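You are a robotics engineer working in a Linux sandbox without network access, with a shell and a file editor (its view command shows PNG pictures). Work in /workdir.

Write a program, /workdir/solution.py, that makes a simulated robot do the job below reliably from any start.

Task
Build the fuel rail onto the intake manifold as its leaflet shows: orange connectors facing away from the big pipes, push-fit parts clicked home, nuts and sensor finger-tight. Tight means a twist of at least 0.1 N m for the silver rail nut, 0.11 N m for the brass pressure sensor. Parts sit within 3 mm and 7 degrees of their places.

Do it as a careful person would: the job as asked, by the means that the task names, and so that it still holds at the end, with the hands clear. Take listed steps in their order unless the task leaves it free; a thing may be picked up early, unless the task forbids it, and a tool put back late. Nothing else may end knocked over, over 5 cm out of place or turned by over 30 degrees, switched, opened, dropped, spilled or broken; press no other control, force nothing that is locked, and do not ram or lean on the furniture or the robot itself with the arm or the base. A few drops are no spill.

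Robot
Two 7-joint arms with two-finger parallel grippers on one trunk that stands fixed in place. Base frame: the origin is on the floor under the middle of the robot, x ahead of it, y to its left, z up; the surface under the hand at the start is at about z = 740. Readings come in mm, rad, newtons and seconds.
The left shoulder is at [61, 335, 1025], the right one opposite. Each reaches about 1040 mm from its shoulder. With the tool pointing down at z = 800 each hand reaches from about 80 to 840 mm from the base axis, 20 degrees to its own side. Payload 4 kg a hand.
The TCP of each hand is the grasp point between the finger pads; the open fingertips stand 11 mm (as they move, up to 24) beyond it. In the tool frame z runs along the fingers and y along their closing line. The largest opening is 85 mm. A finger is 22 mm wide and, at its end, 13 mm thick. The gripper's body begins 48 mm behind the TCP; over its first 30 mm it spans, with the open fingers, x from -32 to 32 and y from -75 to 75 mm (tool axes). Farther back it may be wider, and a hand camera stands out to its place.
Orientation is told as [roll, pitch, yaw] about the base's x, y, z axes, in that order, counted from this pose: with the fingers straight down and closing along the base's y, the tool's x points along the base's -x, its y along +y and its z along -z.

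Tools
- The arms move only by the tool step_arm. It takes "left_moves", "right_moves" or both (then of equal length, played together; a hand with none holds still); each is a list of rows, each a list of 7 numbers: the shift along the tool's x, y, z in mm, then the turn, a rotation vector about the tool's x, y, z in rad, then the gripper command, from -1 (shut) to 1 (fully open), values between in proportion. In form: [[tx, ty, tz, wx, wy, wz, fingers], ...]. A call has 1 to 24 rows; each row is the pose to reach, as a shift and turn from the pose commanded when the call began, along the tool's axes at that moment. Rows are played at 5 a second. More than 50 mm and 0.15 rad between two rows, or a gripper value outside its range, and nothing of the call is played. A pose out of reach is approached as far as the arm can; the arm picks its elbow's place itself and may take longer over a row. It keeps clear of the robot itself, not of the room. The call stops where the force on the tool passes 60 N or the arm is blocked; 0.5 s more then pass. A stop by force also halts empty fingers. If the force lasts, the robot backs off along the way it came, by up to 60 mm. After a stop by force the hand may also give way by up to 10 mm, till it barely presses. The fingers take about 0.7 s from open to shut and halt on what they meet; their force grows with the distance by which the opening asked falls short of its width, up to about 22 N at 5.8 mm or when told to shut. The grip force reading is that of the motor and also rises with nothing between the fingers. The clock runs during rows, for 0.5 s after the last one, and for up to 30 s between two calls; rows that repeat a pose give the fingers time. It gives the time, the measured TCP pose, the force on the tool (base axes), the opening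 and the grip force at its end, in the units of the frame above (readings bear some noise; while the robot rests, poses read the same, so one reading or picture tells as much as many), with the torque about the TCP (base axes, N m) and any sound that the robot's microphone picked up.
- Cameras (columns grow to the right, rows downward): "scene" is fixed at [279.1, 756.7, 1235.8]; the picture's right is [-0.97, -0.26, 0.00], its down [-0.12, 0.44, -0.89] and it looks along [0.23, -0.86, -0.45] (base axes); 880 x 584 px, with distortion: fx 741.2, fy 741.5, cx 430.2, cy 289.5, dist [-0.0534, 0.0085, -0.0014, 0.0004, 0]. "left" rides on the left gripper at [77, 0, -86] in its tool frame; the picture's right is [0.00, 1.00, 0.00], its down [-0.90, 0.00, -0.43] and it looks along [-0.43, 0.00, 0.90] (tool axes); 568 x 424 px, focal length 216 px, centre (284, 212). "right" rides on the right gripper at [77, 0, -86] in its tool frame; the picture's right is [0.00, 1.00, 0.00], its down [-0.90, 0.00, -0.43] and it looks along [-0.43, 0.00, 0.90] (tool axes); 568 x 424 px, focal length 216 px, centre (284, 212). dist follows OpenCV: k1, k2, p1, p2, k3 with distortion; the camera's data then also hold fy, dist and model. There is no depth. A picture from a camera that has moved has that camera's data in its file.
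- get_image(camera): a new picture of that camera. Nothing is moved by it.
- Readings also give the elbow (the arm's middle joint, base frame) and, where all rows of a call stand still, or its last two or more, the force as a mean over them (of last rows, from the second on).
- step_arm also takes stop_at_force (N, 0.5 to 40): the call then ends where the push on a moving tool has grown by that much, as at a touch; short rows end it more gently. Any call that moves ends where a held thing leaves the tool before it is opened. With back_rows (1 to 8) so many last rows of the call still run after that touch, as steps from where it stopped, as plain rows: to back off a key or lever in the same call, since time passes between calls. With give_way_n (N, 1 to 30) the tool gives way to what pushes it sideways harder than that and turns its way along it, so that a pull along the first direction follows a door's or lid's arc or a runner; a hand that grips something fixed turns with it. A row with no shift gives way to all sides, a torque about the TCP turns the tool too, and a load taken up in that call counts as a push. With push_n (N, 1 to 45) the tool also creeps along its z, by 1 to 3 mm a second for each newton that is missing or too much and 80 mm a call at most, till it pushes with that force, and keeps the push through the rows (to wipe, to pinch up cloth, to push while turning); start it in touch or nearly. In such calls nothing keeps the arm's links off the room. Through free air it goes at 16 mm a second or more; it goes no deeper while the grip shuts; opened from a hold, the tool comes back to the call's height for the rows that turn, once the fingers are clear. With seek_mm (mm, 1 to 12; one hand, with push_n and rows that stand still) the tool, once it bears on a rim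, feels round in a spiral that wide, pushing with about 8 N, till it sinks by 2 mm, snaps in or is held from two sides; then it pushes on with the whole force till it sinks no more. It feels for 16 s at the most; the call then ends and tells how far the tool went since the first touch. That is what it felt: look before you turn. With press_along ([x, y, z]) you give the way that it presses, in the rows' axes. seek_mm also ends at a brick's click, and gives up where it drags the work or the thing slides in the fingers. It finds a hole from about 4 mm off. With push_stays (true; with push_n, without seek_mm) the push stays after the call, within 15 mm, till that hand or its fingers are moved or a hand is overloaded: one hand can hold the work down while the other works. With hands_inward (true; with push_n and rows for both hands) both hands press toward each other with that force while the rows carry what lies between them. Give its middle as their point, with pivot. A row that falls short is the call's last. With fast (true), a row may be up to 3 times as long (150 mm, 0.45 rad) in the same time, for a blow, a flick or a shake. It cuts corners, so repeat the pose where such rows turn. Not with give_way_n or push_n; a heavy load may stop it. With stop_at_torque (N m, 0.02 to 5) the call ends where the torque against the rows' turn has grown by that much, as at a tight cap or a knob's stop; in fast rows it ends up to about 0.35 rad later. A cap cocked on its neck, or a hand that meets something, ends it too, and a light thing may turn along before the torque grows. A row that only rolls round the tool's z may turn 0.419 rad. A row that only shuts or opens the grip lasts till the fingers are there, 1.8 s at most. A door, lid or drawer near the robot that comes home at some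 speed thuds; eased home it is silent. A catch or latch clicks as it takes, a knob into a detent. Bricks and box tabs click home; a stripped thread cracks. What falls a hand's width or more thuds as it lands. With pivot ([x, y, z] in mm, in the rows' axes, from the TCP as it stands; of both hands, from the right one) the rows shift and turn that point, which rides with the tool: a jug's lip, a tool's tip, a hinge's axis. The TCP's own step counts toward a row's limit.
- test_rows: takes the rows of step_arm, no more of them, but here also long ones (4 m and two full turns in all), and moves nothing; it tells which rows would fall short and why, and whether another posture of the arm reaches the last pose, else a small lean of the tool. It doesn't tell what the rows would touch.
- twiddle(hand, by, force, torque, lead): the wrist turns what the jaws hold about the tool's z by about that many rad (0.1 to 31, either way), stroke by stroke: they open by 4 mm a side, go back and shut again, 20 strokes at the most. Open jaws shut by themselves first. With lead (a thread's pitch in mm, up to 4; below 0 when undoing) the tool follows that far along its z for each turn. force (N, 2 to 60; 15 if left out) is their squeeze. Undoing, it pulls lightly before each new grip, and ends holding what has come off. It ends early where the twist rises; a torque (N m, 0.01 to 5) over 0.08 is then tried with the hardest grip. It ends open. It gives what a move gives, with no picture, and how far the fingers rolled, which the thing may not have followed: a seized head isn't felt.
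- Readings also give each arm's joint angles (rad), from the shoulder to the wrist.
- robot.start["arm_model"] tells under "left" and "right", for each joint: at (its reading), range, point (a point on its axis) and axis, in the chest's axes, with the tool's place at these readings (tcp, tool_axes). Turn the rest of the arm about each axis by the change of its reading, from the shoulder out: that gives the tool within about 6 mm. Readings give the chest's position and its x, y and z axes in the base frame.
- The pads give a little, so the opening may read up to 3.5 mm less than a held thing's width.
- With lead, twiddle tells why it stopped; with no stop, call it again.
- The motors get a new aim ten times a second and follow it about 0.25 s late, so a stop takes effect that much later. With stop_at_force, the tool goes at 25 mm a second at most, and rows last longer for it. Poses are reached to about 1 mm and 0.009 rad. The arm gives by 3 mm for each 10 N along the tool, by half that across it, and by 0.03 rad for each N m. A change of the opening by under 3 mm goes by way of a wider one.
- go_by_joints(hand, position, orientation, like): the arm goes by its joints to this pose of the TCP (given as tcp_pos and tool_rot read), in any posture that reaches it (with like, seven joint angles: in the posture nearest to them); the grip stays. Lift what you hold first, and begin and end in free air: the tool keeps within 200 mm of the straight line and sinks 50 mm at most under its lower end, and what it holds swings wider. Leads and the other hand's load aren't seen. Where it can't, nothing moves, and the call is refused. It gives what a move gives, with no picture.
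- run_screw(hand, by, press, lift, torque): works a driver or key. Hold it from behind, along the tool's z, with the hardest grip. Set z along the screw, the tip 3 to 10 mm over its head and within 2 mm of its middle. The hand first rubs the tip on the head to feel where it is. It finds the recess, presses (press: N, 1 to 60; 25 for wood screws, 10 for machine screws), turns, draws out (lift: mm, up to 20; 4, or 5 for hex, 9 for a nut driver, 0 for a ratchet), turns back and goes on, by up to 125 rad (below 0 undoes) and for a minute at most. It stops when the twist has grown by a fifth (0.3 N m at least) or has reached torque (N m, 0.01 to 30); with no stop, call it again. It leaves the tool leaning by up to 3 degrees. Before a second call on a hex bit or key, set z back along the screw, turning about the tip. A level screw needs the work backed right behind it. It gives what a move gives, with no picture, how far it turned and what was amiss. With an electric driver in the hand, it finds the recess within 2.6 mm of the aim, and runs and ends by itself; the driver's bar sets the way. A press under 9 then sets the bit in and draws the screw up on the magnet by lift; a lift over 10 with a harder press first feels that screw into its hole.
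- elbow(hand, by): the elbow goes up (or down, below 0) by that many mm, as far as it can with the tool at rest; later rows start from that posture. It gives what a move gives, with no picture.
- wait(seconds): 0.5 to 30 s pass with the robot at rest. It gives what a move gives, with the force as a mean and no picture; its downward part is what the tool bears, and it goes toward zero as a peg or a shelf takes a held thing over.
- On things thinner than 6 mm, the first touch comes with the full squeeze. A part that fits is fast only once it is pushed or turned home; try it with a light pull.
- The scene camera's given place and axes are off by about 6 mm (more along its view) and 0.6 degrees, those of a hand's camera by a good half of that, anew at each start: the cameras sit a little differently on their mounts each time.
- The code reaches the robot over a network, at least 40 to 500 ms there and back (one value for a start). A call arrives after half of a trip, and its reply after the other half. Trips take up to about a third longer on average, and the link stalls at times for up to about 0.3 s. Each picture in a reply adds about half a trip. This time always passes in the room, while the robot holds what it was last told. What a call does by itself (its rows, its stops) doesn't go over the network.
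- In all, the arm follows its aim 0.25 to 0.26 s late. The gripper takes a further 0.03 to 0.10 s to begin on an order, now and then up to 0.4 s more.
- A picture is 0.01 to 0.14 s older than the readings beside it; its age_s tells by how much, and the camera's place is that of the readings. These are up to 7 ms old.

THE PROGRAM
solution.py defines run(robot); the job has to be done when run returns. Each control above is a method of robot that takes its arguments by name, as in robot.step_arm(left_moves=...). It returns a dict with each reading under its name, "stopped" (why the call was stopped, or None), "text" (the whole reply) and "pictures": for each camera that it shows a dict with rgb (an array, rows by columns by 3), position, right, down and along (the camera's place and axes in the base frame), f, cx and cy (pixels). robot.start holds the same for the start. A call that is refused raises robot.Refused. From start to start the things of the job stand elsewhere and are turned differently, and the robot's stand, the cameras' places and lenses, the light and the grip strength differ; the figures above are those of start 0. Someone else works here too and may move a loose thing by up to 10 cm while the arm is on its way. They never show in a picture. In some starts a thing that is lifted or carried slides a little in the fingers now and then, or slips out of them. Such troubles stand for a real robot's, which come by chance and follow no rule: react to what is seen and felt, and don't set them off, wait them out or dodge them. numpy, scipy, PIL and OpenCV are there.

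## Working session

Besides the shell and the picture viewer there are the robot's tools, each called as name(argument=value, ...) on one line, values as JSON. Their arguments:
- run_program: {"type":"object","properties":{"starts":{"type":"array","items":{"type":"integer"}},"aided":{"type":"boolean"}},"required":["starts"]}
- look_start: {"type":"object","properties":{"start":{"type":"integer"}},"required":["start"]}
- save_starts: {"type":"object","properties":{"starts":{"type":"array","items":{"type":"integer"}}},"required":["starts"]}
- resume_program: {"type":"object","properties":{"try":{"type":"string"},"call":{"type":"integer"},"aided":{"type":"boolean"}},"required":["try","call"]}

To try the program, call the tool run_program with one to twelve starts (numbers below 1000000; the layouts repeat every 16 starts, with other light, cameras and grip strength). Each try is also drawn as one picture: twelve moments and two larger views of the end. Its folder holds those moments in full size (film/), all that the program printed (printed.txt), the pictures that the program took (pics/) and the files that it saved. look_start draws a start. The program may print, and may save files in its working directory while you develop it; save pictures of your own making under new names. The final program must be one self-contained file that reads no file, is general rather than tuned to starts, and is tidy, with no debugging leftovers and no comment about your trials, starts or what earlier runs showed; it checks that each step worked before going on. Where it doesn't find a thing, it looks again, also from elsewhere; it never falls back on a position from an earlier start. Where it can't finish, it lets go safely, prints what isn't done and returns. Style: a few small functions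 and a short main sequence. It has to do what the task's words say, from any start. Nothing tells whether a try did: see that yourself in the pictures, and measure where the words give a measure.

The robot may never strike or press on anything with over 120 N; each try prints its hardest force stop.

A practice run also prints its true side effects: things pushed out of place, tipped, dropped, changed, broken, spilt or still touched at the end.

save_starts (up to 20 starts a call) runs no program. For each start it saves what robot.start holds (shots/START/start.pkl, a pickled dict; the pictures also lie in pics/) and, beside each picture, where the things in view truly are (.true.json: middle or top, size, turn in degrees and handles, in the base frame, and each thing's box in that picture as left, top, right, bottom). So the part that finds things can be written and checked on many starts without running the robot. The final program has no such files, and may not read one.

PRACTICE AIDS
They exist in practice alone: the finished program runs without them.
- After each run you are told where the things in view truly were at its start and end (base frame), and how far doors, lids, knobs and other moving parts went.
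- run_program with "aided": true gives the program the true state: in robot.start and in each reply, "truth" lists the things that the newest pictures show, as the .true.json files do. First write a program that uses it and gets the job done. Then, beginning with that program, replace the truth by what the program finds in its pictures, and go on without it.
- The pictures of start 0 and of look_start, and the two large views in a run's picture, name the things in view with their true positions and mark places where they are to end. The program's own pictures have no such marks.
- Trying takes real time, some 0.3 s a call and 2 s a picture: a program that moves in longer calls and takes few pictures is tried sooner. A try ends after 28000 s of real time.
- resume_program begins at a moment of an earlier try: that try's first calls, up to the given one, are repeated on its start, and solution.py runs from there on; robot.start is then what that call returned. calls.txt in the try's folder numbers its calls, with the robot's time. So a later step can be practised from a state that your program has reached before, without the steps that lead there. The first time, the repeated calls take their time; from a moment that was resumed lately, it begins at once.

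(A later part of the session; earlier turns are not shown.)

```bash
cd /workdir && cat src/h_job.py src/dev_log.py
```

```text
# ---------------------------------------------------------------- handling

NUDGES = [(0, 0)] * 2 + [(r * np.cos(a), r * np.sin(a)) for r, count in ((0.9, 4), (1.7, 7), (2.6, 9))
                         for a in np.arange(count) * 2 * pi / count + r]


def stopovers(bench, thing):
    """Groups of poses for putting a thing down on the way: upright ones first, then lying ones."""
    kind, solids = thing.kind, bench.obstacles(thing)
    if kind == "rail":
        poses = [frame(-pull * bench.pose[:3, 0]) @ thing.pose for pull in (45, 35, 25, 15)]
        return [[pose] for pose in poses if clearance(apply(pose, body(kind)), solids) > 1.5]
    spots, places = apply(bench.pose, list(product((-85, -65), range(-190, 220, 20), [5]))), []
    merit = distances(spots, solids).min(0).clip(None, 60) - abs(spots[:, 1]) / 20
    for _ in range(3):
        places.append(spots[merit.argmax(), :2])
        merit[norm(spots[:, :2] - places[-1], axis=1) < 90] = -np.inf
    if kind == "injector":
        holes = [bench.pose @ frame((0, y, RACK_TOP - 10)) for y in RACK_HOLES]
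        groups = [[hole @ turn for hole in holes if clearance(apply(hole, (0, 0, 55)), solids) > 15 for turn in SPUN[::2]]]
    else:
        groups = [resting(kind, np.array([(*place, yaw, 0, 0) for yaw in TURNS]), bench.level) for place in places]
    rolls = (0, pi) if kind == "injector" else TURNS
    groups += [resting(kind, np.array([(*place, yaw, RESTS[kind][-1], roll) for roll in rolls]), bench.level)
               for place in places for yaw in pi / 4 * np.array([2, 6, 3, 5])]
    return [group for group in groups if len(group) and clearance(apply(group[0], body(kind))[body(kind)[:, 2] > 35 * (tilt(group[0]) < 0.1 and kind == "injector")], solids) > 8]


def route(bench, thing):
    """The moves that bring a thing to a seat by the fewest stopovers, or None."""
    def moves(thing, terms, count):
        if count == 1:
            last = planner.move(thing, terms[terms[:, 0] == 0] if thing.kind in KEYED else terms, seats)
            return last and [last]
        for group in groups:
            if (count == 2 or tilt(group[0]) > 0.1) and (move := planner.move(thing, terms, group)):
                there = Thing(thing.kind, move.goal)
                if rest := moves(there, even_terms(there), count - 1):
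                    return [move] + rest

    turns = SPUN[:1] if thing.kind in KEYED else SPUN
    seats = [bench.manifold @ seat @ turn for seat in bench.missing(thing.kind) for turn in turns]
    planner, groups = Planner(bench.arms, bench.obstacles(thing), bench.level), stopovers(bench, thing)
    routes = []
    for found in filter(None, (moves(thing, terms, count) for terms in planner.options(thing) for count in (1, 2, 3))):
        routes.append(found)
        if found[0].tightness < 0.5:
            break
    return min(routes, key=lambda found: found[0].tightness + 0.3 * len(found), default=None)


def aside(bench, thing):
    """A move that takes a thing to a stopover, or None."""
    planner = Planner(bench.arms, bench.obstacles(thing), bench.level)
    groups = [group for group in stopovers(bench, thing) if apart(group[0], thing.pose) > 50]
    return next(filter(None, (planner.move(thing, terms, group) for terms in planner.options(thing) for group in groups)), None)


def difficulty(bench, thing, solids):
    planner = Planner(bench.arms, solids, bench.level)
    return planner.difficulty(thing, next(planner.options(thing)))


def blockers(bench, thing):
    """The loose parts without which the thing would be much easier to take, the nearest first."""
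    points = apply(thing.pose, body(thing.kind))
    gaps = [(distances(points, placed(PARTS[other.kind], other.pose)).min(), other) for other in bench.but(thing) if other.kind in PARTS]
    close = [other for gap, other in sorted(gaps, key=lambda gap: gap[0]) if gap < 60]
    aim = difficulty(bench, thing, bench.obstacles(thing)) - 0.7
    if not close or difficulty(bench, thing, bench.obstacles(thing, *close)) > aim:
        return []
    return [other for other in close if difficulty(bench, thing, bench.obstacles(thing, other)) < aim] or close


def take(bench, thing, move):
    """Picks the thing up; returns its pose in the tool's frame."""
    arm, at = move.arm, thing.pose @ move.hold
    log("TAKE", thing.kind, arm.side, move.width, "lean", np.degrees(pi - tilt(at)), np.degrees(pi - tilt(move.goal @ move.hold)))  #DEV
    arm.grip(min(move.width + SPARE, 85))
    bench.travel(arm, raised(at, 45))
    arm.feel(raised(at, 8), 4)
    if arm.feel(at, 4, 2) > 2.5:
        bench.snags += placed(hand_model(arm.width)[:2], raised(arm.pose, -25))
        raise Trouble(f"the fingers met something beside the {thing.kind}")
    arm.grip(0)
    if not move.width - 5 < arm.width < move.width + 2.5:
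        raise Trouble(f"the fingers did not shut on the {thing.kind}")
    bench.loose = bench.but(thing)
    held = inv(move.hold)
    held[[0, 2], 3] += (inv(arm.pose) @ at)[[0, 2], 3]
    if arm.feel(raised(arm.aim, 30), 15) < -8:
        raise Trouble(f"the {thing.kind} is stuck")
    bench.snags = []
    return held


def carry(bench, arm, kind, held, pose):
    """Brings the held thing to the pose and looks at it; returns how it sits in the fingers by then."""
    width = arm.width
    bench.travel(arm, pose @ inv(held), apply(held, body(kind)))
    if arm.width < width - 5:
        raise Trouble(f"the {kind} slipped out")
    view = arm.look()
    about = frame(apply(arm.pose, (0, 0, 18)), rotvec(arm.pose))
    doubt = np.array([1, 1, 1, 0.03, 0.02, 0.02] if kind == "rail" else [0.5, 0.1, 4, 0.005, 0.08, 0.005])
    seen, agreement = refine(MODELS[kind], arm.pose @ held, [view], doubt, about, view.hand[:8], (6, 4, 2, 1.5))
    change = inv(about) @ seen @ inv(arm.pose @ held) @ about
    log("  inhand", change[:3, 3], np.degrees(rotvec(change)), agreement)  #DEV
    has_slid = norm(change[:3, 3]) > 2 or norm(rotvec(change)) > 0.1 or kind == "rail"
    return inv(arm.pose) @ seen if has_slid and agreement > 0.35 else held, view


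def enter(arm, held, pose, entry, enough):
    """Lowers the held thing from `entry` above the pose to it, pecking round where it sticks more than
    `enough` above. Returns the tool's pose for where it went in."""
    height = entry
    for nudge in NUDGES:
        goal = frame((*nudge, 0)) @ pose @ inv(held)
        arm.go(raised(goal, height + 2))
        height = arm.feel(raised(goal, -1), 3, 1.5 if entry < 30 else 2.5) - 1
        log("  peck", np.array(nudge), height, (arm.pose @ held - pose)[:2, 3])  #DEV
        if height < enough:
            return goal
        arm.go(raised(arm.aim, 3))
    raise Trouble("the thing found no way in")


def let_go(arm, width):
    arm.grip(min(width + SPARE, 85))
    arm.feel(raised(arm.aim, 35), 10)


def put_down(bench, kind, held, move):
    """Puts the held thing on the bench, or an injector into the rack."""
    arm, in_rack = move.arm, kind == "injector" and tilt(move.goal) < 0.1
    entry = in_rack * (bench.level + RACK_TOP - move.goal[2, 3])
    held, _ = carry(bench, arm, kind, held, raised(move.goal, entry + 12))
    if in_rack:
        enter(arm, held, move.goal, entry, 6)
    else:
        arm.feel(raised(move.goal, -2) @ inv(held), 2, 1.5)
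    let_go(arm, move.width)
    bench.loose.append(Thing(kind, raised(move.goal, in_rack * (entry - 22))))


def press(bench, arm, spot):
    """Pushes on a spot with the shut fingertips."""
    ends = np.array([tool(spot + (0, 0, fingertip(0)), yaw) for yaw in heading(arm.pose) + TURNS[::2]])
    planner = Planner([arm], [piece for piece in bench.obstacles() if clearance(spot, [piece]) > 4], bench.level)
    end = ends[cheapest(arm.strain(ends) + 0.3 * abs(wrap(TURNS[::2])), lambda k: planner.tightness(ends[k], 0))[0] or 0]
    arm.grip(0)
    bench.travel(arm, raised(end, 25))
    arm.feel(raised(end, 6), 15)
    log("  press", arm.feel(raised(end, -12), 18, 2) - 12, arm.heard)  #DEV
    arm.go(raised(end, 30))


def screw(arm, kind, pose, height):
    """Takes the part, which stands this high over its seat, by its flats and turns it till it is tight."""
    spot, width, depth, _ = GRIPS[kind][0]
    at = tool(apply(pose @ spot, (0, 0, height + fingertip(width) - depth)), arm.bearing(arm.pose))
    arm.grip(width + SPARE)
    if tilt(arm.pose) < pi - 0.1:
        arm.go(raised(arm.aim, 25), raised(at, 25))
    arm.feel(at, 5)
    if not any(arm.twiddle(25) for _ in range(4)):
        raise Trouble(f"the {kind} did not come tight")
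    log("  tight at", arm.pose[2, 3] - at[2, 3] + height)  #DEV


def install(bench, kind, held, move):
    """Fits the held thing to its seat and checks that it is there."""
    arm, (_, entry, fastening), seat = move.arm, STEPS[kind], inv(bench.manifold) @ move.goal
    held, view = carry(bench, arm, kind, held, raised(move.goal, entry + 8))
    pose, agreement = bench.fit_manifold(bench.manifold, [view])
    log("  manifold", (inv(bench.manifold) @ pose)[:3, 3], 1000 * rotvec(inv(bench.manifold) @ pose)[2], agreement)  #DEV
    if agreement < 0.35:
        raise Trouble("the manifold is not where it was")
    bench.manifold, arm.heard = pose, ""
    goal = enter(arm, held, pose @ seat, entry, entry - 2.5 if fastening == "thread" else 5.5 if fastening == "click" else 2.5)
    if fastening == "thread":
        screw(arm, kind, pose @ seat, arm.pose[2, 3] - goal[2, 3])
    for force in (8, 12) * (fastening == "click"):
        if not arm.heard.endswith("snap"):
            log("  push", arm.feel(raised(goal, -6), force, 1.5) - 6)  #DEV
    let_go(arm, move.width)
    bench.fitted.append(Thing(kind, seat))
    if fastening == "click" and not arm.heard.endswith("snap"):
        press(bench, arm, apply(pose @ seat, (0, 0, 10 if kind == "rail" else body(kind)[:, 2].max())))
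    views = [arm.look()]
    if kind == "rail":
        found, fit = refine(RAIL, pose @ seat, views, np.array([1, 1, 3, 0.03, 0.02, 0.01]), others=placed(bench.assembly()[:-len(RAIL)], pose))
    else:
        found, fit = polish(kind, best_roll(kind, pose @ seat, views), views, placed(bench.assembly()[:-len(PARTS[kind])], pose), (0.3, 0.3, 3, 0.03, 0.03, 0.2))
    log("CHECK", kind, pstr(inv(pose @ seat) @ found), fit, arm.heard)  #DEV


def shift(bench, thing):
    """Moves a thing to a stopover; tells whether there was a way."""
    move = aside(bench, thing)
    if move:
        thing = bench.examine(thing, move.arm, heading(thing.pose @ move.hold))
        move = aside(bench, thing)
    if move:
        log("ASIDE", thing.kind)  #DEV
        put_down(bench, thing.kind, take(bench, thing, move), move)
    return bool(move)


def advance(bench, kind):
    """Makes the next move towards fitting a part of this kind."""
    things = [thing for thing in reversed(bench.loose) if thing.kind == kind]
    if not things:
        raise Trouble(f"no {kind} is in sight")
    plans = ((thing, route(bench, thing)) for thing in sorted(things, key=lambda thing: tilt(thing.pose) > 0.3))
    thing, moves = next((plan for plan in plans if plan[1]), (things[0], None))
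    if moves:
        thing = bench.examine(thing, moves[0].arm, heading(thing.pose @ moves[0].hold))
        moves = route(bench, thing)
    if not moves or moves[0].tightness > 0.5:
        if any(shift(bench, other) for other in blockers(bench, thing)):
            return
    if not moves:
        bench.snags = []
        raise Trouble(f"there is no way to move the {kind}")
    held = take(bench, thing, moves[0])
    try:
        (install if len(moves) == 1 else put_down)(bench, kind, held, moves[0])
    except Trouble:
        if moves[0].arm.is_holding():
            moves[0].arm.feel(raised(moves[0].arm.aim, 30), 25)
            put_down(bench, kind, held, moves[0]._replace(goal=thing.pose))
        raise


def make_room(bench, _):
    """Sets aside a part that would be hard to get at once the rail is on; tells whether there was one."""
    built = [piece for kind in ("spacer", "injector", "rail") for place in STEPS[kind].seats
             for piece in placed(MODELS[kind], bench.manifold @ frame(place))]
    for thing in bench.loose:
        if thing.kind not in ("spacer", "grommet", "rail") and distances(middle(thing.kind, thing.pose), built).min() < 130:
            later = difficulty(bench, thing, bench.obstacles(*bench.loose) + built)
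            if later > 1.2 and later > difficulty(bench, thing, bench.obstacles(thing)) + 0.7:
                return shift(bench, thing)


def recover(bench, shift):
    """Lets go of all safely and looks the bench over again."""
    for arm in bench.arms:
        if not arm.is_parked():
            arm.grip(min(arm.width + SPARE, 85))
            arm.go(raised(arm.aim, 40), step=5, stop_at_force=20)
    bench.survey(shift)


def repeat(bench, step):
    """Repeats a step while it has more to do, looking the bench over again after each setback."""
    setbacks = 0
    for _ in range(30):
        try:
            if not step():
                return
        except Trouble as trouble:
            setbacks += 1
            log("TROUBLE", trouble)  #DEV
            if setbacks > 4:
                raise
            recover(bench, 25 * (-1) ** setbacks)
    raise Trouble("the work made no headway")


def run(robot):
    bench = Bench(robot)
    try:
        bench.calibrate()
        bench.survey()
        repeat(bench, lambda: make_room(bench, 0))
        for kind in STEPS:
            repeat(bench, lambda: advance(bench, kind) or bench.missing(kind))
    except Trouble as trouble:
        print(f"Stopped: {trouble}. Not fitted:", ", ".join(kind for kind in STEPS for _ in bench.missing(kind)))
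    for arm in bench.arms:
        bench.travel(arm, arm.home)
import pickle, time
J7=[0]; LOG=open('log.txt','w',buffering=1); CALLS=[0]; TAG=['']
def log(*a): print(*[np.round(x,2).tolist() if isinstance(x,np.ndarray) else round(float(x),3) if isinstance(x,(float,np.floating)) else x for x in a],file=LOG)
def pstr(T): return '[%.1f %.1f %.1f] tilt %.1f yaw %.1f'%(*T[:3,3],np.degrees(tilt(T)),np.degrees(np.arctan2(T[1,0],T[0,0])))
def log_reply(s,r):
    k=s.side+'_'; CALLS[0]+=1
    ex={a:b for a,b in r.items() if not(a.startswith(('stopped in','left_','right_','chest')) or 'joints allow' in a or a in('text','pictures','truth','t','arm_model')) and b is not None}
    t=tool_terms(s.pose)
    log('  #%d'%(CALLS[0]-2),s.side[0],r['t'],'[%.1f %.1f %.1f] h%.2f'%tuple(t[:4]),'l%.2f,%.2f'%tuple(t[4:]) if norm(t[4:])>.015 else '','w',s.width,'j%.2f'%s.wrist if J7[0] else '','F',r[k+'contact_force'],'Mz',r[k+'moment'][2],ex or '')
def log_view(s,pic):
    CALLS[0]+=1
    pickle.dump(dict(pic=pic,pose=s.pose,w=s.width,mount=s.mount,side=s.side),open('v%04d.pkl'%(CALLS[0]-2),'wb'))
    log('  #%d'%(CALLS[0]-2),'look',s.side[0])
```

```bash
cd /workdir && cat src/c_vision.py src/d_parts.py
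```

```text
# ---------------------------------------------------------------- pictures and edges

class View:
    """A hand camera's picture with the place it was taken from."""

    def __init__(self, picture, mount, hand):
        self.told = frame(picture["position"])
        self.told[:3, :3] = np.transpose([picture[key] for key in ("right", "down", "along")])
        self.focal, self.centre = picture["f"], np.array([picture["cx"], picture["cy"]]) - 0.5
        self.rgb, self.hand = picture["rgb"], hand
        self.toned = 16 * np.sqrt(self.rgb.astype(np.float32))
        self.colours = colour_shares(self.rgb)
        self.remount(mount)
        self.clear = np.zeros(self.rgb.shape[:2], np.uint8)
        self.clear[2:-50, 2:-2] = 1
        for piece in hand[:8]:
            pixels = self.project(corners(piece._replace(half=piece.half + 0.6)))
            cv2.fillConvexPoly(self.clear, cv2.convexHull(pixels.round().astype(np.int32)), 0)

    def remount(self, mount):
        self.pose = self.told @ mount
        self.eye = self.pose[:3, 3]

    def project(self, points):
        local = (points - self.eye.astype(points.dtype)) @ self.pose[:3, :3].astype(points.dtype)
        return local[..., :2] / np.maximum(local[..., 2:], 5) * self.focal + self.centre.astype(points.dtype)


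def colour_shares(rgb):
    """For each named colour, a picture of how well each pixel matches it, from 0 to 255."""
    pixels = rgb.astype(np.float32)
    mat = pixels[(pixels[..., 2] > 1.35 * pixels[..., 0]) & (pixels[..., 2] > 1.12 * pixels[..., 1]) & (pixels[..., 2] > 90)]
    if len(mat) > 2000:
        pixels *= np.float32([96, 122, 154] / np.median(mat, 0))
    hue, saturation, value = cv2.split(cv2.cvtColor(pixels, cv2.COLOR_RGB2HSV))
    value, shares = np.minimum(value, 255), {}
    for name, (h0, h1, s0, s1, v0, v1) in COLOURS.items():
        off = [(abs((hue - (h0 + h1) / 2 + 180) % 360 - 180) - (h1 - h0) / 2) / 6,
               (s0 - saturation) / 0.08, (saturation - s1) / 0.08, (v0 - value) / 25, (value - v1) / 25]
        shares[name] = (255 * np.clip(1 - np.max(off, 0), 0, 1)).astype(np.uint8)
    return shares


def sample(image, pixels):
    """The image's values at a two-dimensional array of pixels; 0 outside it."""
    return cv2.remap(image, pixels.astype(np.float32), None, cv2.INTER_LINEAR)


def match(view, edges, reach):
    """For each model edge point, the picture's edge within reach: pixel, normal and strength."""
    pixel = view.project(edges[:, :3])
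    along = view.project(edges[:, :3] + 0.1 * edges[:, 3:]) - pixel
    normal = along[:, ::-1] * [1, -1] / (norm(along, axis=1)[:, None] + 1e-9)
    steps = np.arange(-reach - 1, reach + 1.01, 0.5)
    profile = sample(view.toned, pixel[:, None] + steps[:, None] * normal[:, None])
    slope, steps = norm(profile[:, 2:] - profile[:, :-2], axis=2), steps[2:-2]
    left, middle, right = slope[:, :-2], slope[:, 1:-1], slope[:, 2:]
    peak = middle * (middle >= left) * (middle >= right)
    best = np.arange(len(pixel)), (np.sqrt(peak) * np.exp(-0.7 * (steps / reach) ** 2)).argmax(1)
    offset = steps[best[1]] + 0.25 * np.clip(((right - left) / (2 * middle - left - right + 1e-6))[best], -1, 1)
    return pixel + offset[:, None] * normal, normal, np.clip((peak[best] - 4) / 20, 0, 1)


def sightings(model, pose, views, reach, others=()):
    """Per view: the model's visible edge points, in its own frame, and their matches."""
    pieces, found = placed(model, pose), []
    for view in views:
        edges = np.vstack([outline(piece, view.eye) for piece in pieces if piece.has_edges])
        edges = edges[sample(view.clear, view.project(edges[None, :, :3]))[0] > 0]
        edges = edges[~hidden(edges[:, :3], view.eye, [*pieces, *others])]
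        if len(edges) > 5:
            found.append((view, apply(inv(pose), edges[:, :3]), *match(view, edges, reach)))
    return found


def misses(found, pose):
    """By how many pixels the model at this pose misses each matched edge."""
    return np.concatenate([((view.project(apply(pose, points)) - pixel) * normal).sum(1)
                           for view, points, pixel, normal, _ in found])


def refine(model, pose, views, doubt, about=None, others=(), reaches=(4, 3, 2, 1.5)):
    """Fits a pose to the pictures' edges; returns it with the share of edges that agree.

    `doubt` is how far it may be off, in shifts along and turns round the axes of the pose `about`."""
    def moved(x):
        return about @ frame(*np.reshape(x * doubt, (2, 3))) @ inv(about) @ pose

    x, about = np.zeros(6), pose if about is None else about
    for reach in reaches:
        found = sightings(model, moved(x), views, reach, others)
        if not found:
            return pose, 0
        strength, miss = np.concatenate([f[-1] for f in found]), misses(found, moved(x))
        slopes = np.transpose([misses(found, moved(x + e)) - miss for e in 1e-3 * np.eye(6)]) / 1e-3
        step = np.zeros(6)
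        for _ in range(8):
            weighted = slopes.T * strength / (1 + ((miss + slopes @ step) / (0.3 * reach)) ** 2)
            step = -np.linalg.solve(weighted @ slopes + np.eye(6), weighted @ miss + x)
        x = x + step
    return moved(x), strength @ (abs(miss + slopes @ step) < 0.8) / (len(miss) + 8)


# ---------------------------------------------------------------- things known by their holes

def floor_plan(bench, height):
    """A grid of points over the work top, 1 mm apart, at this height."""
    x, y = np.mgrid[-170:300, -400:400]
    return np.float32(np.dstack([x, y, np.full(x.shape, height)]) + bench[:3, 3])


def hole_map(views, plan, radius):
    """How much each point of the plan looks like a dark hole in a bright face."""
    total = count = 0
    for view in views:
        pixels = view.project(plan)
        light, seen = np.log(sample(view.toned.mean(2), pixels) + 10), sample(view.clear, pixels)
        for angle in np.arange(12) * pi / 6:
            outer, inner = (cv2.warpAffine(light, np.c_[np.eye(2), r * np.array([np.cos(angle), np.sin(angle)])],
                                           light.shape[::-1]) for r in (radius + 2, radius - 2))
            total = total + np.clip((outer - inner) / 0.15, -1, 1) * seen / 12
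        count = count + seen
    return cv2.GaussianBlur(total / np.maximum(count, 1).astype(np.float32), (0, 0), 1)


def peaks(heat, plan, least):
    """The points of the plan where the heat peaks, hottest first."""
    tops = (heat == cv2.dilate(heat, np.ones((9, 9)))) & (heat > least)
    return plan[tops][np.argsort(-heat[tops])].astype(float)


def find_by_holes(groups, views, bench, height, slack=3, yaws=np.arange(-pi, pi, 0.008)):
    """The level pose that best explains groups of holes, each (height, radius, places); and its score."""
    plan = floor_plan(bench, height)
    heats = [hole_map(views, floor_plan(bench, height + top), radius) for top, radius, _ in groups]
    turns = Rotation.from_euler("z", yaws[:, None]).as_matrix()[:, :2, :2]
    origins = np.vstack([peaks(heat, plan, 0.3)[:40, None, :2] - turns @ place
                         for heat, (_, _, places) in zip(heats, groups) for place in places])
    if not len(origins):
        return bench, 0
    score = np.mean([sample(cv2.dilate(heat, np.ones((slack, slack))) + 0.1 * heat,
                            (origins + turns @ place - plan[0, 0, :2])[..., ::-1])
                     for heat, (_, _, places) in zip(heats, groups) for place in places], 0)
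    best = np.unravel_index(score.argmax(), score.shape)
    return frame((*origins[best], plan[0, 0, 2]), (0, 0, yaws[best[1]])), score[best]


def calibrate(views, bench):
    """From views of the rack: the camera's true seat on its mount, and the bench's pose."""
    def settle(x):
        for view in views:
            view.remount(frame(x[:3], x[3:6]))
        return bench @ frame(x[6:9], (0, 0, x[9]))

    holes, plan, found = np.array([(0, y, RACK_TOP) for y in RACK_HOLES]), floor_plan(bench, RACK_TOP), []
    for view in views:
        for hole, spot in product(holes, peaks(hole_map([view], plan, 5.5), plan, 0.55)):
            if norm(apply(bench, hole) - spot) < 20:
                found.append((view, np.array([hole, hole]), view.project(spot), np.eye(2), np.ones(2)))
    if len(found) < 12:
        raise Trouble("too little of the rack was seen to calibrate the camera")
    x, doubt = np.zeros(10), np.array([4, 4, 4, 0.007, 0.007, 0.007, 20, 20, 5, 0.1])
    for reach in (2.5, 2, 1.5, 0):
        strength = np.concatenate([f[-1] for f in found])
        x = least_squares(lambda x: np.r_[strength * misses(found, settle(x)), x / doubt], x,
                          loss="soft_l1", f_scale=0.5, x_scale=doubt).x
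        found = reach and sightings(RACK, settle(x), views, reach)
    return frame(x[:3], x[3:6]), settle(x)


# ---------------------------------------------------------------- finding the small parts

DICE = np.random.default_rng(0)
DIRECTIONS = Rotation.random(200, DICE).apply([0, 0, 1])


class Likeness:
    """Tells how well the colours in pictures fit a kind of part at given poses."""

    def __init__(self, kind):
        model, self.groups = PARTS[kind], []
        points, grown = DICE.permutation(skin(model, 1.2)), [piece._replace(half=piece.half + 1.4) for piece in model]
        colours = np.array([model[int(number)].colour for number in points[:, 6]])
        shares = {name: np.mean(colours == name) ** 0.4 for name in sorted(set(colours))}
        for name, share in shares.items():
            share /= sum(shares.values())
            on, normal = np.hsplit(points[colours == name][:int(200 * share), :6], 2)
            around = on + 2.2 * normal
            shown = np.array([(normal @ way).clip(0) * ~hidden(on + 0.1 * normal, 1e4 * way, model) for way in DIRECTIONS])
            beside = np.array([~hidden(around - 200 * way, 1e4 * way, grown) for way in DIRECTIONS])
            shown, beside = (seen / (seen.sum(1, keepdims=True) + 1) for seen in (shown, beside))
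            self.groups.append((name, np.float32(np.vstack([on, around]).T), np.float32(np.c_[shown, -0.6 * beside] * share / 255),
                                share * (1 - shown.sum(1)) / 2))

    def __call__(self, poses, views):
        total = 0
        for view in views:
            seen = np.float32(inv(view.pose) @ poses)
            way = (np.einsum("nij,ni->nj", seen[:, :3, :3], seen[:, :3, 3]) @ DIRECTIONS.T).argmin(1)
            for name, points, weights, unseen in self.groups:
                x, y, z = (seen[:, :3, :3] @ points + seen[:, :3, 3:]).transpose(1, 0, 2)
                pixels = np.stack([x / z * view.focal + float(view.centre[0]), y / z * view.focal + float(view.centre[1])], -1)
                total += (sample(view.colours[name], pixels) * weights[way]).sum(1) + unseen[way]
        return total / len(views)


likeness = cache(Likeness)


def resting(kind, places, level):
    """Poses that touch the level, from rows of: x and y of the first piece, yaw, slant and roll."""
    poses = frames("ZYZ", places[:, 2:])
    poses[:, :2, 3] = places[:, :2] - poses[:, :2, :3] @ MODELS[kind][0].pose[:3, 3]
    poses[:, 2, 3] = level - (poses[:, 2, :3] @ body(kind).T).min(1) + 5 * (kind == "injector") * poses[:, 2, 2] ** 8
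    return poses


def search(kind, spot, views, level):
    """Poses near the spot whose colours fit: the best at each slant of rest, and the best that lean on
    something. Each comes with whether it leans."""
    long, rests = kind == "injector", RESTS[kind]
    starts = np.array([(group, *spot[:2], yaw, slant, roll) for group, slant in enumerate([*rests, 0.6, 1.35, 1.8, 2.4])
                       for yaw in np.arange(0, 2 * pi, 0.4 if long else 0.8) for roll in (0, pi)[:1 + long]])
    group, x = starts[:, 0], starts[:, 1:]
    for size, kept in ((1, 8), (0.8, 5), (0.7, 3), (0.6, 2), (0.5, 2), (0.4, 2), (0.3, 1), (0.25, 1), (0.2, 1), (0.1, 1)):
        steps = DICE.normal(0, size * np.array([5, 5, 0.3, 0.3, 0.5 * long]), (24, *x.shape))
        steps *= DICE.random(steps.shape) < 0.7
        steps[0], steps[:, group < len(rests), 3:] = 0, 0
        fits = likeness(kind)(resting(kind, (x + steps).reshape(-1, 5), level), views).reshape(24, -1)
        x, fits = (x + steps)[fits.argmax(0), np.arange(len(x))], fits.max(0)
        order = np.argsort(-fits)
        keep = [k for g in set(group) for k in order[group[order] == g][:kept] if fits[k] > fits.max() - 0.15 - 0.4 * size]
        x, fits, group = x[keep], fits[keep], group[keep]
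        if fits.max() < 0.4 - 0.25 * size:
            return []
    return list(zip(resting(kind, x, level), group >= len(rests)))


def best_roll(kind, pose, views):
    """The pose, turned round its axis to where the colours fit best."""
    poses = pose @ frames("z", np.arange(0, 2 * pi, 0.1)[:, None])
    return poses[likeness(kind)(poses, views).argmax()] if kind in KEYED and tilt(pose) < 0.5 else pose


def polish(kind, pose, views, others, doubt, axes=np.eye(4)):
    """Refines a part's pose; returns it with how well both its edges and its colours fit."""
    about = frame(middle(kind, pose), rotvec(axes))
    pose, agreement = refine(PARTS[kind], pose, views, np.array(doubt), about, others, (2.5, 1.5, 1.5))
    if kind in ("spacer", "grommet") and pose[2, 2] < 0:
        pose = pose @ frame((0, 0, body(kind)[:, 2].max()), (pi, 0, 0))
    return pose, agreement * likeness(kind)(pose[None], views)[0].clip(0) ** 0.5


def locate(kind, spot, views, others, level):
    """The best pose for a part of this kind at the spot, and its fit."""
    around = spot + 12 * np.array([(0, 0, 0), (1, 0, 0), (-1, 0, 0), (0, 1, 0), (0, -1, 0)])
    views = [view for view in views if sample(view.clear, view.project(around)[None]).all()]
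    views = sorted(views, key=lambda view: norm(view.eye - spot) + 200 * hidden(spot[None], view.eye, others)[0])[:4]
    others = near([spot + share * (view.eye - spot) for view in views for share in (0, 0.2, 0.4)] + [spot], others, 50)
    best = frame(spot), 0
    plain = [(resting(kind, np.array([(*spot[:2], 0, 0, 0)]), level)[0], False)] * (kind != "injector")
    for pose, leans in plain + search(kind, spot, views, level) if views else []:
        turn = 0.15 if leans or kind == "injector" else 0.003
        pose, fit = polish(kind, pose, views, others, (2, 2, 1 if turn > 0.1 else 0.4, turn, turn, 0.15))
        points = apply(pose, body(kind)[body(kind)[:, 2] > 25 * (kind == "injector")])
        sunk, covered = -clearance(points, others), hidden(points, spot + (0, 0, 1000), others).mean()
        best = max(best, (pose, fit - 0.06 * leans - 0.04 * (tilt(pose) > 2.5) - 0.05 * max(sunk - 2, 0) - 0.3 * covered), key=lambda found: found[1])
    return best


def patches(kind, views, bench):
    """Spots where a telling colour of the part shows in about its size, the clearest first."""
    for colour, radius, height in PATCHES[kind]:
        plan, total, count = floor_plan(bench, height), 0, 1e-20
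        for view in views:
            pixels = view.project(plan)
            weight = sample(view.clear, pixels) * (((plan - np.float32(view.eye))[..., :2] ** 2).sum(2) + 4e4) ** -2
            total, count = total + sample(view.colours[colour], pixels) * weight / 255, count + weight
        heat, wide = (cv2.GaussianBlur(total / count, (0, 0), k * radius) for k in (0.7, 1.6))
        if kind == "nut":
            heat += 0.6 * hole_map(views, floor_plan(bench, 11), 4)
        yield from peaks(heat - 0.8 * wide, plan, 0.1 if colour in ("black", "silver") else 0.04)
```

```bash
cd /workdir && ls; ls runs; cat dev/p2.py dev/lib.py 2>/dev/null || (cat p2.py lib.py); cat dev/par.sh
```

```text
dev
dump.py
lg.sh
mk.sh
pics
runs
shots
show.py
solution.py
src
src_v1
start0
002_start1
003_start0
004_start0
005_start0
005_start1
005_start2
006_start0
007_start0
008_start0
009_start0
009_start1
009_start2
009_start3
009_start4
009_start5
009_start6
009_start7
010_start10
010_start11
010_start12
010_start13
010_start14
010_start15
010_start8
010_start9
011_start0
012_start0
013_start0
014_start0
015_start0
016_start0
017_start0
017_start5
018_start0
018_start11
018_start12
018_start7
exec(open('/workdir/dev/lib.py').read())
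def log_reply(*a): pass
class R: start={f'{s}_{k}':v for s in('left','right') for k,v in dict(tcp_pos=(400,0,1000),tool_rot=(0,0,0),gripper_width=85,**{'joint angles':[0]*7}).items()}
def mstr(p,mv):
    a,b=p@mv.hold,mv.goal@mv.hold
    return '%s%d %.0f>%.0f%s'%(mv.arm.side[0],mv.width,180-np.degrees(tilt(a)),180-np.degrees(tilt(b)),' T%.1f'%mv.tightness if mv.tightness>.5 else '')
def offline(s):
    B=Bench(R); vs,B.pose=survey(s); sv=vs[6:12]+vs[17:]; f='/workdir/dev/w%d.pkl'%s
    if os.path.exists(f): B.manifold,L=pickle.load(open(f,'rb')); B.loose=[Thing(*t) for t in L]; return B
    B.find_manifold(sv); B.find_rail(sv)
    for kind in ("injector", "damper", "sensor", "spacer", "cap", "grommet", "nut"): B.find_parts(kind,sv)
    pickle.dump((B.manifold,[tuple(t) for t in B.loose]),open(f,'wb')); return B
FITS=[]
def log(*a):
    FITS.append(a)
    if a[0] in('ASIDE','TROUBLE'): OUT.append(' '.join(map(str,a)))
Bench.examine=lambda self,thing,*a: thing
def take(bench,thing,move):
    bench.loose=bench.but(thing); OUT.append(thing.kind[:3]+' '+mstr(thing.pose,move))
def put_down(bench,kind,held,move): bench.loose.append(Thing(kind,raised(move.goal,-12*(kind=='injector' and tilt(move.goal)<.1)))); OUT[-1]+='~'
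def install(bench,kind,held,move):
    bench.fitted.append(Thing(kind,inv(bench.manifold)@move.goal))
    if OUT[-1].endswith(' 0>0'): OUT.pop()
for s in map(int,sys.argv[1:]):
    OUT=[]; t0=time.time(); FITS.clear(); B=offline(s); print('S',s,'%.0fs'%(time.time()-t0),len(B.loose),' '.join('%s%.2f'%(a[-2][:3],a[-1]) for a in FITS if a[-1]<.5))
    while make_room(B,0): pass
    for kind in STEPS:
        try:
            for n in range(20):
                advance(B,kind)
                if not B.missing(kind): break
            else: raise Trouble('loop')
        except Trouble as e:
            OUT.append('NONE %s %s'%(e,[pstr(inv(B.pose)@t.pose) for t in B.loose if t.kind==kind])); B.fitted+=[Thing(kind,p) for p in B.missing(kind)]; B.loose=[o for o in B.loose if o.kind!=kind]
    print('   ','; '.join(OUT),'%.0fs'%(time.time()-t0))
import sys,glob,re,pickle,json,time,os
os.environ['OMP_NUM_THREADS']='1'
SRC=sorted(f for f in glob.glob('/workdir/src/[a-y]_*.py'))
for f in SRC: exec(compile(open(f).read(),f,'exec'))
def log(*a): print(*[np.round(x,2).tolist() if isinstance(x,np.ndarray) else round(float(x),3) if isinstance(x,(float,np.floating)) else x for x in a])
def pstr(T): return '[%.1f %.1f %.1f] tilt %.1f yaw %.1f'%(*T[:3,3],np.degrees(tilt(T)),np.degrees(np.arctan2(T[1,0],T[0,0])))
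def load(f,mount=None):
    d=pickle.load(open(f,'rb')); v=View(d['pic'],d['mount'] if mount is None else mount,placed(hand_model(d['w']),d['pose'])); v.name=f[-9:-4]; v.tool=d['pose']; v.side=d['side']; v.w=d['w']; return v
def survey(s):
    d=glob.glob('/workdir/runs/009_start%d'%s)+glob.glob('/workdir/runs/010_start%d'%s); d=d[0]
    fs=sorted(glob.glob(d+'/v*.pkl')); M={}
    for f in fs:
        p=pickle.load(open(f,'rb')); M[p['side']]=p['mount']
    vs=[load(f,M[pickle.load(open(f,'rb'))['side']]) for f in fs]
    l=[x for x in open(d+'/log.txt') if x.startswith('mount')][-1]
    b=list(map(float,re.findall(r'\[([^\]]*)\] tilt',l)[0].split()))
    return vs,frame(b)
def truth(s):
    seen={}
    for c in ['scene','left','right']:
        for t in json.load(open(f'/workdir/shots/{s}/pics/000_{c}.true.json'))['things']: seen[(t['name'],tuple(t['centre']))]=t
    return list(seen.values())
def draw(v,items,sc=2,box=None):
    im=cv2.resize(np.ascontiguousarray(v.rgb[:,:,::-1]),None,fx=sc,fy=sc,interpolation=cv2.INTER_CUBIC)
    for pieces in items:
        e=np.vstack([outline(p,v.eye) for p in pieces])[:,:3]; e=e[~hidden(e,v.eye,pieces)]
        for u in (v.project(e)+.5)*sc-.5:
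            if abs(u).max()<5000: cv2.circle(im,tuple((u*16).round().astype(int)),10,(255,0,255),-1,cv2.LINE_AA,4)
    if box is not None:
        c,r=box; c=(v.project(np.array(c,float))*sc).astype(int); r=int(r*sc)
        im=cv2.getRectSubPix(im,(2*r,2*r),(float(c[0]),float(c[1])))
    cv2.putText(im,getattr(v,'name',''),(3,12),0,0.45,(0,255,255),1)
    return im
def sheet(ims,cols,name='s'):
    H=max(i.shape[0] for i in ims);W=max(i.shape[1] for i in ims)
    ims=[np.pad(i,((0,H-i.shape[0]),(0,W-i.shape[1]),(0,0))) for i in ims]
    while len(ims)%cols: ims.append(ims[0]*0)
    cv2.imwrite('/workdir/pics/'+name+'.png',np.vstack([np.hstack(ims[i:i+cols]) for i in range(0,len(ims),cols)]))
python3 -u dev/$1 0 1 2 3 4 5 6 7 > /tmp/o1 2>&1 & python3 -u dev/$1 8 9 10 11 12 13 14 15 > /tmp/o2 2>&1; wait; cat /tmp/o1 /tmp/o2
```

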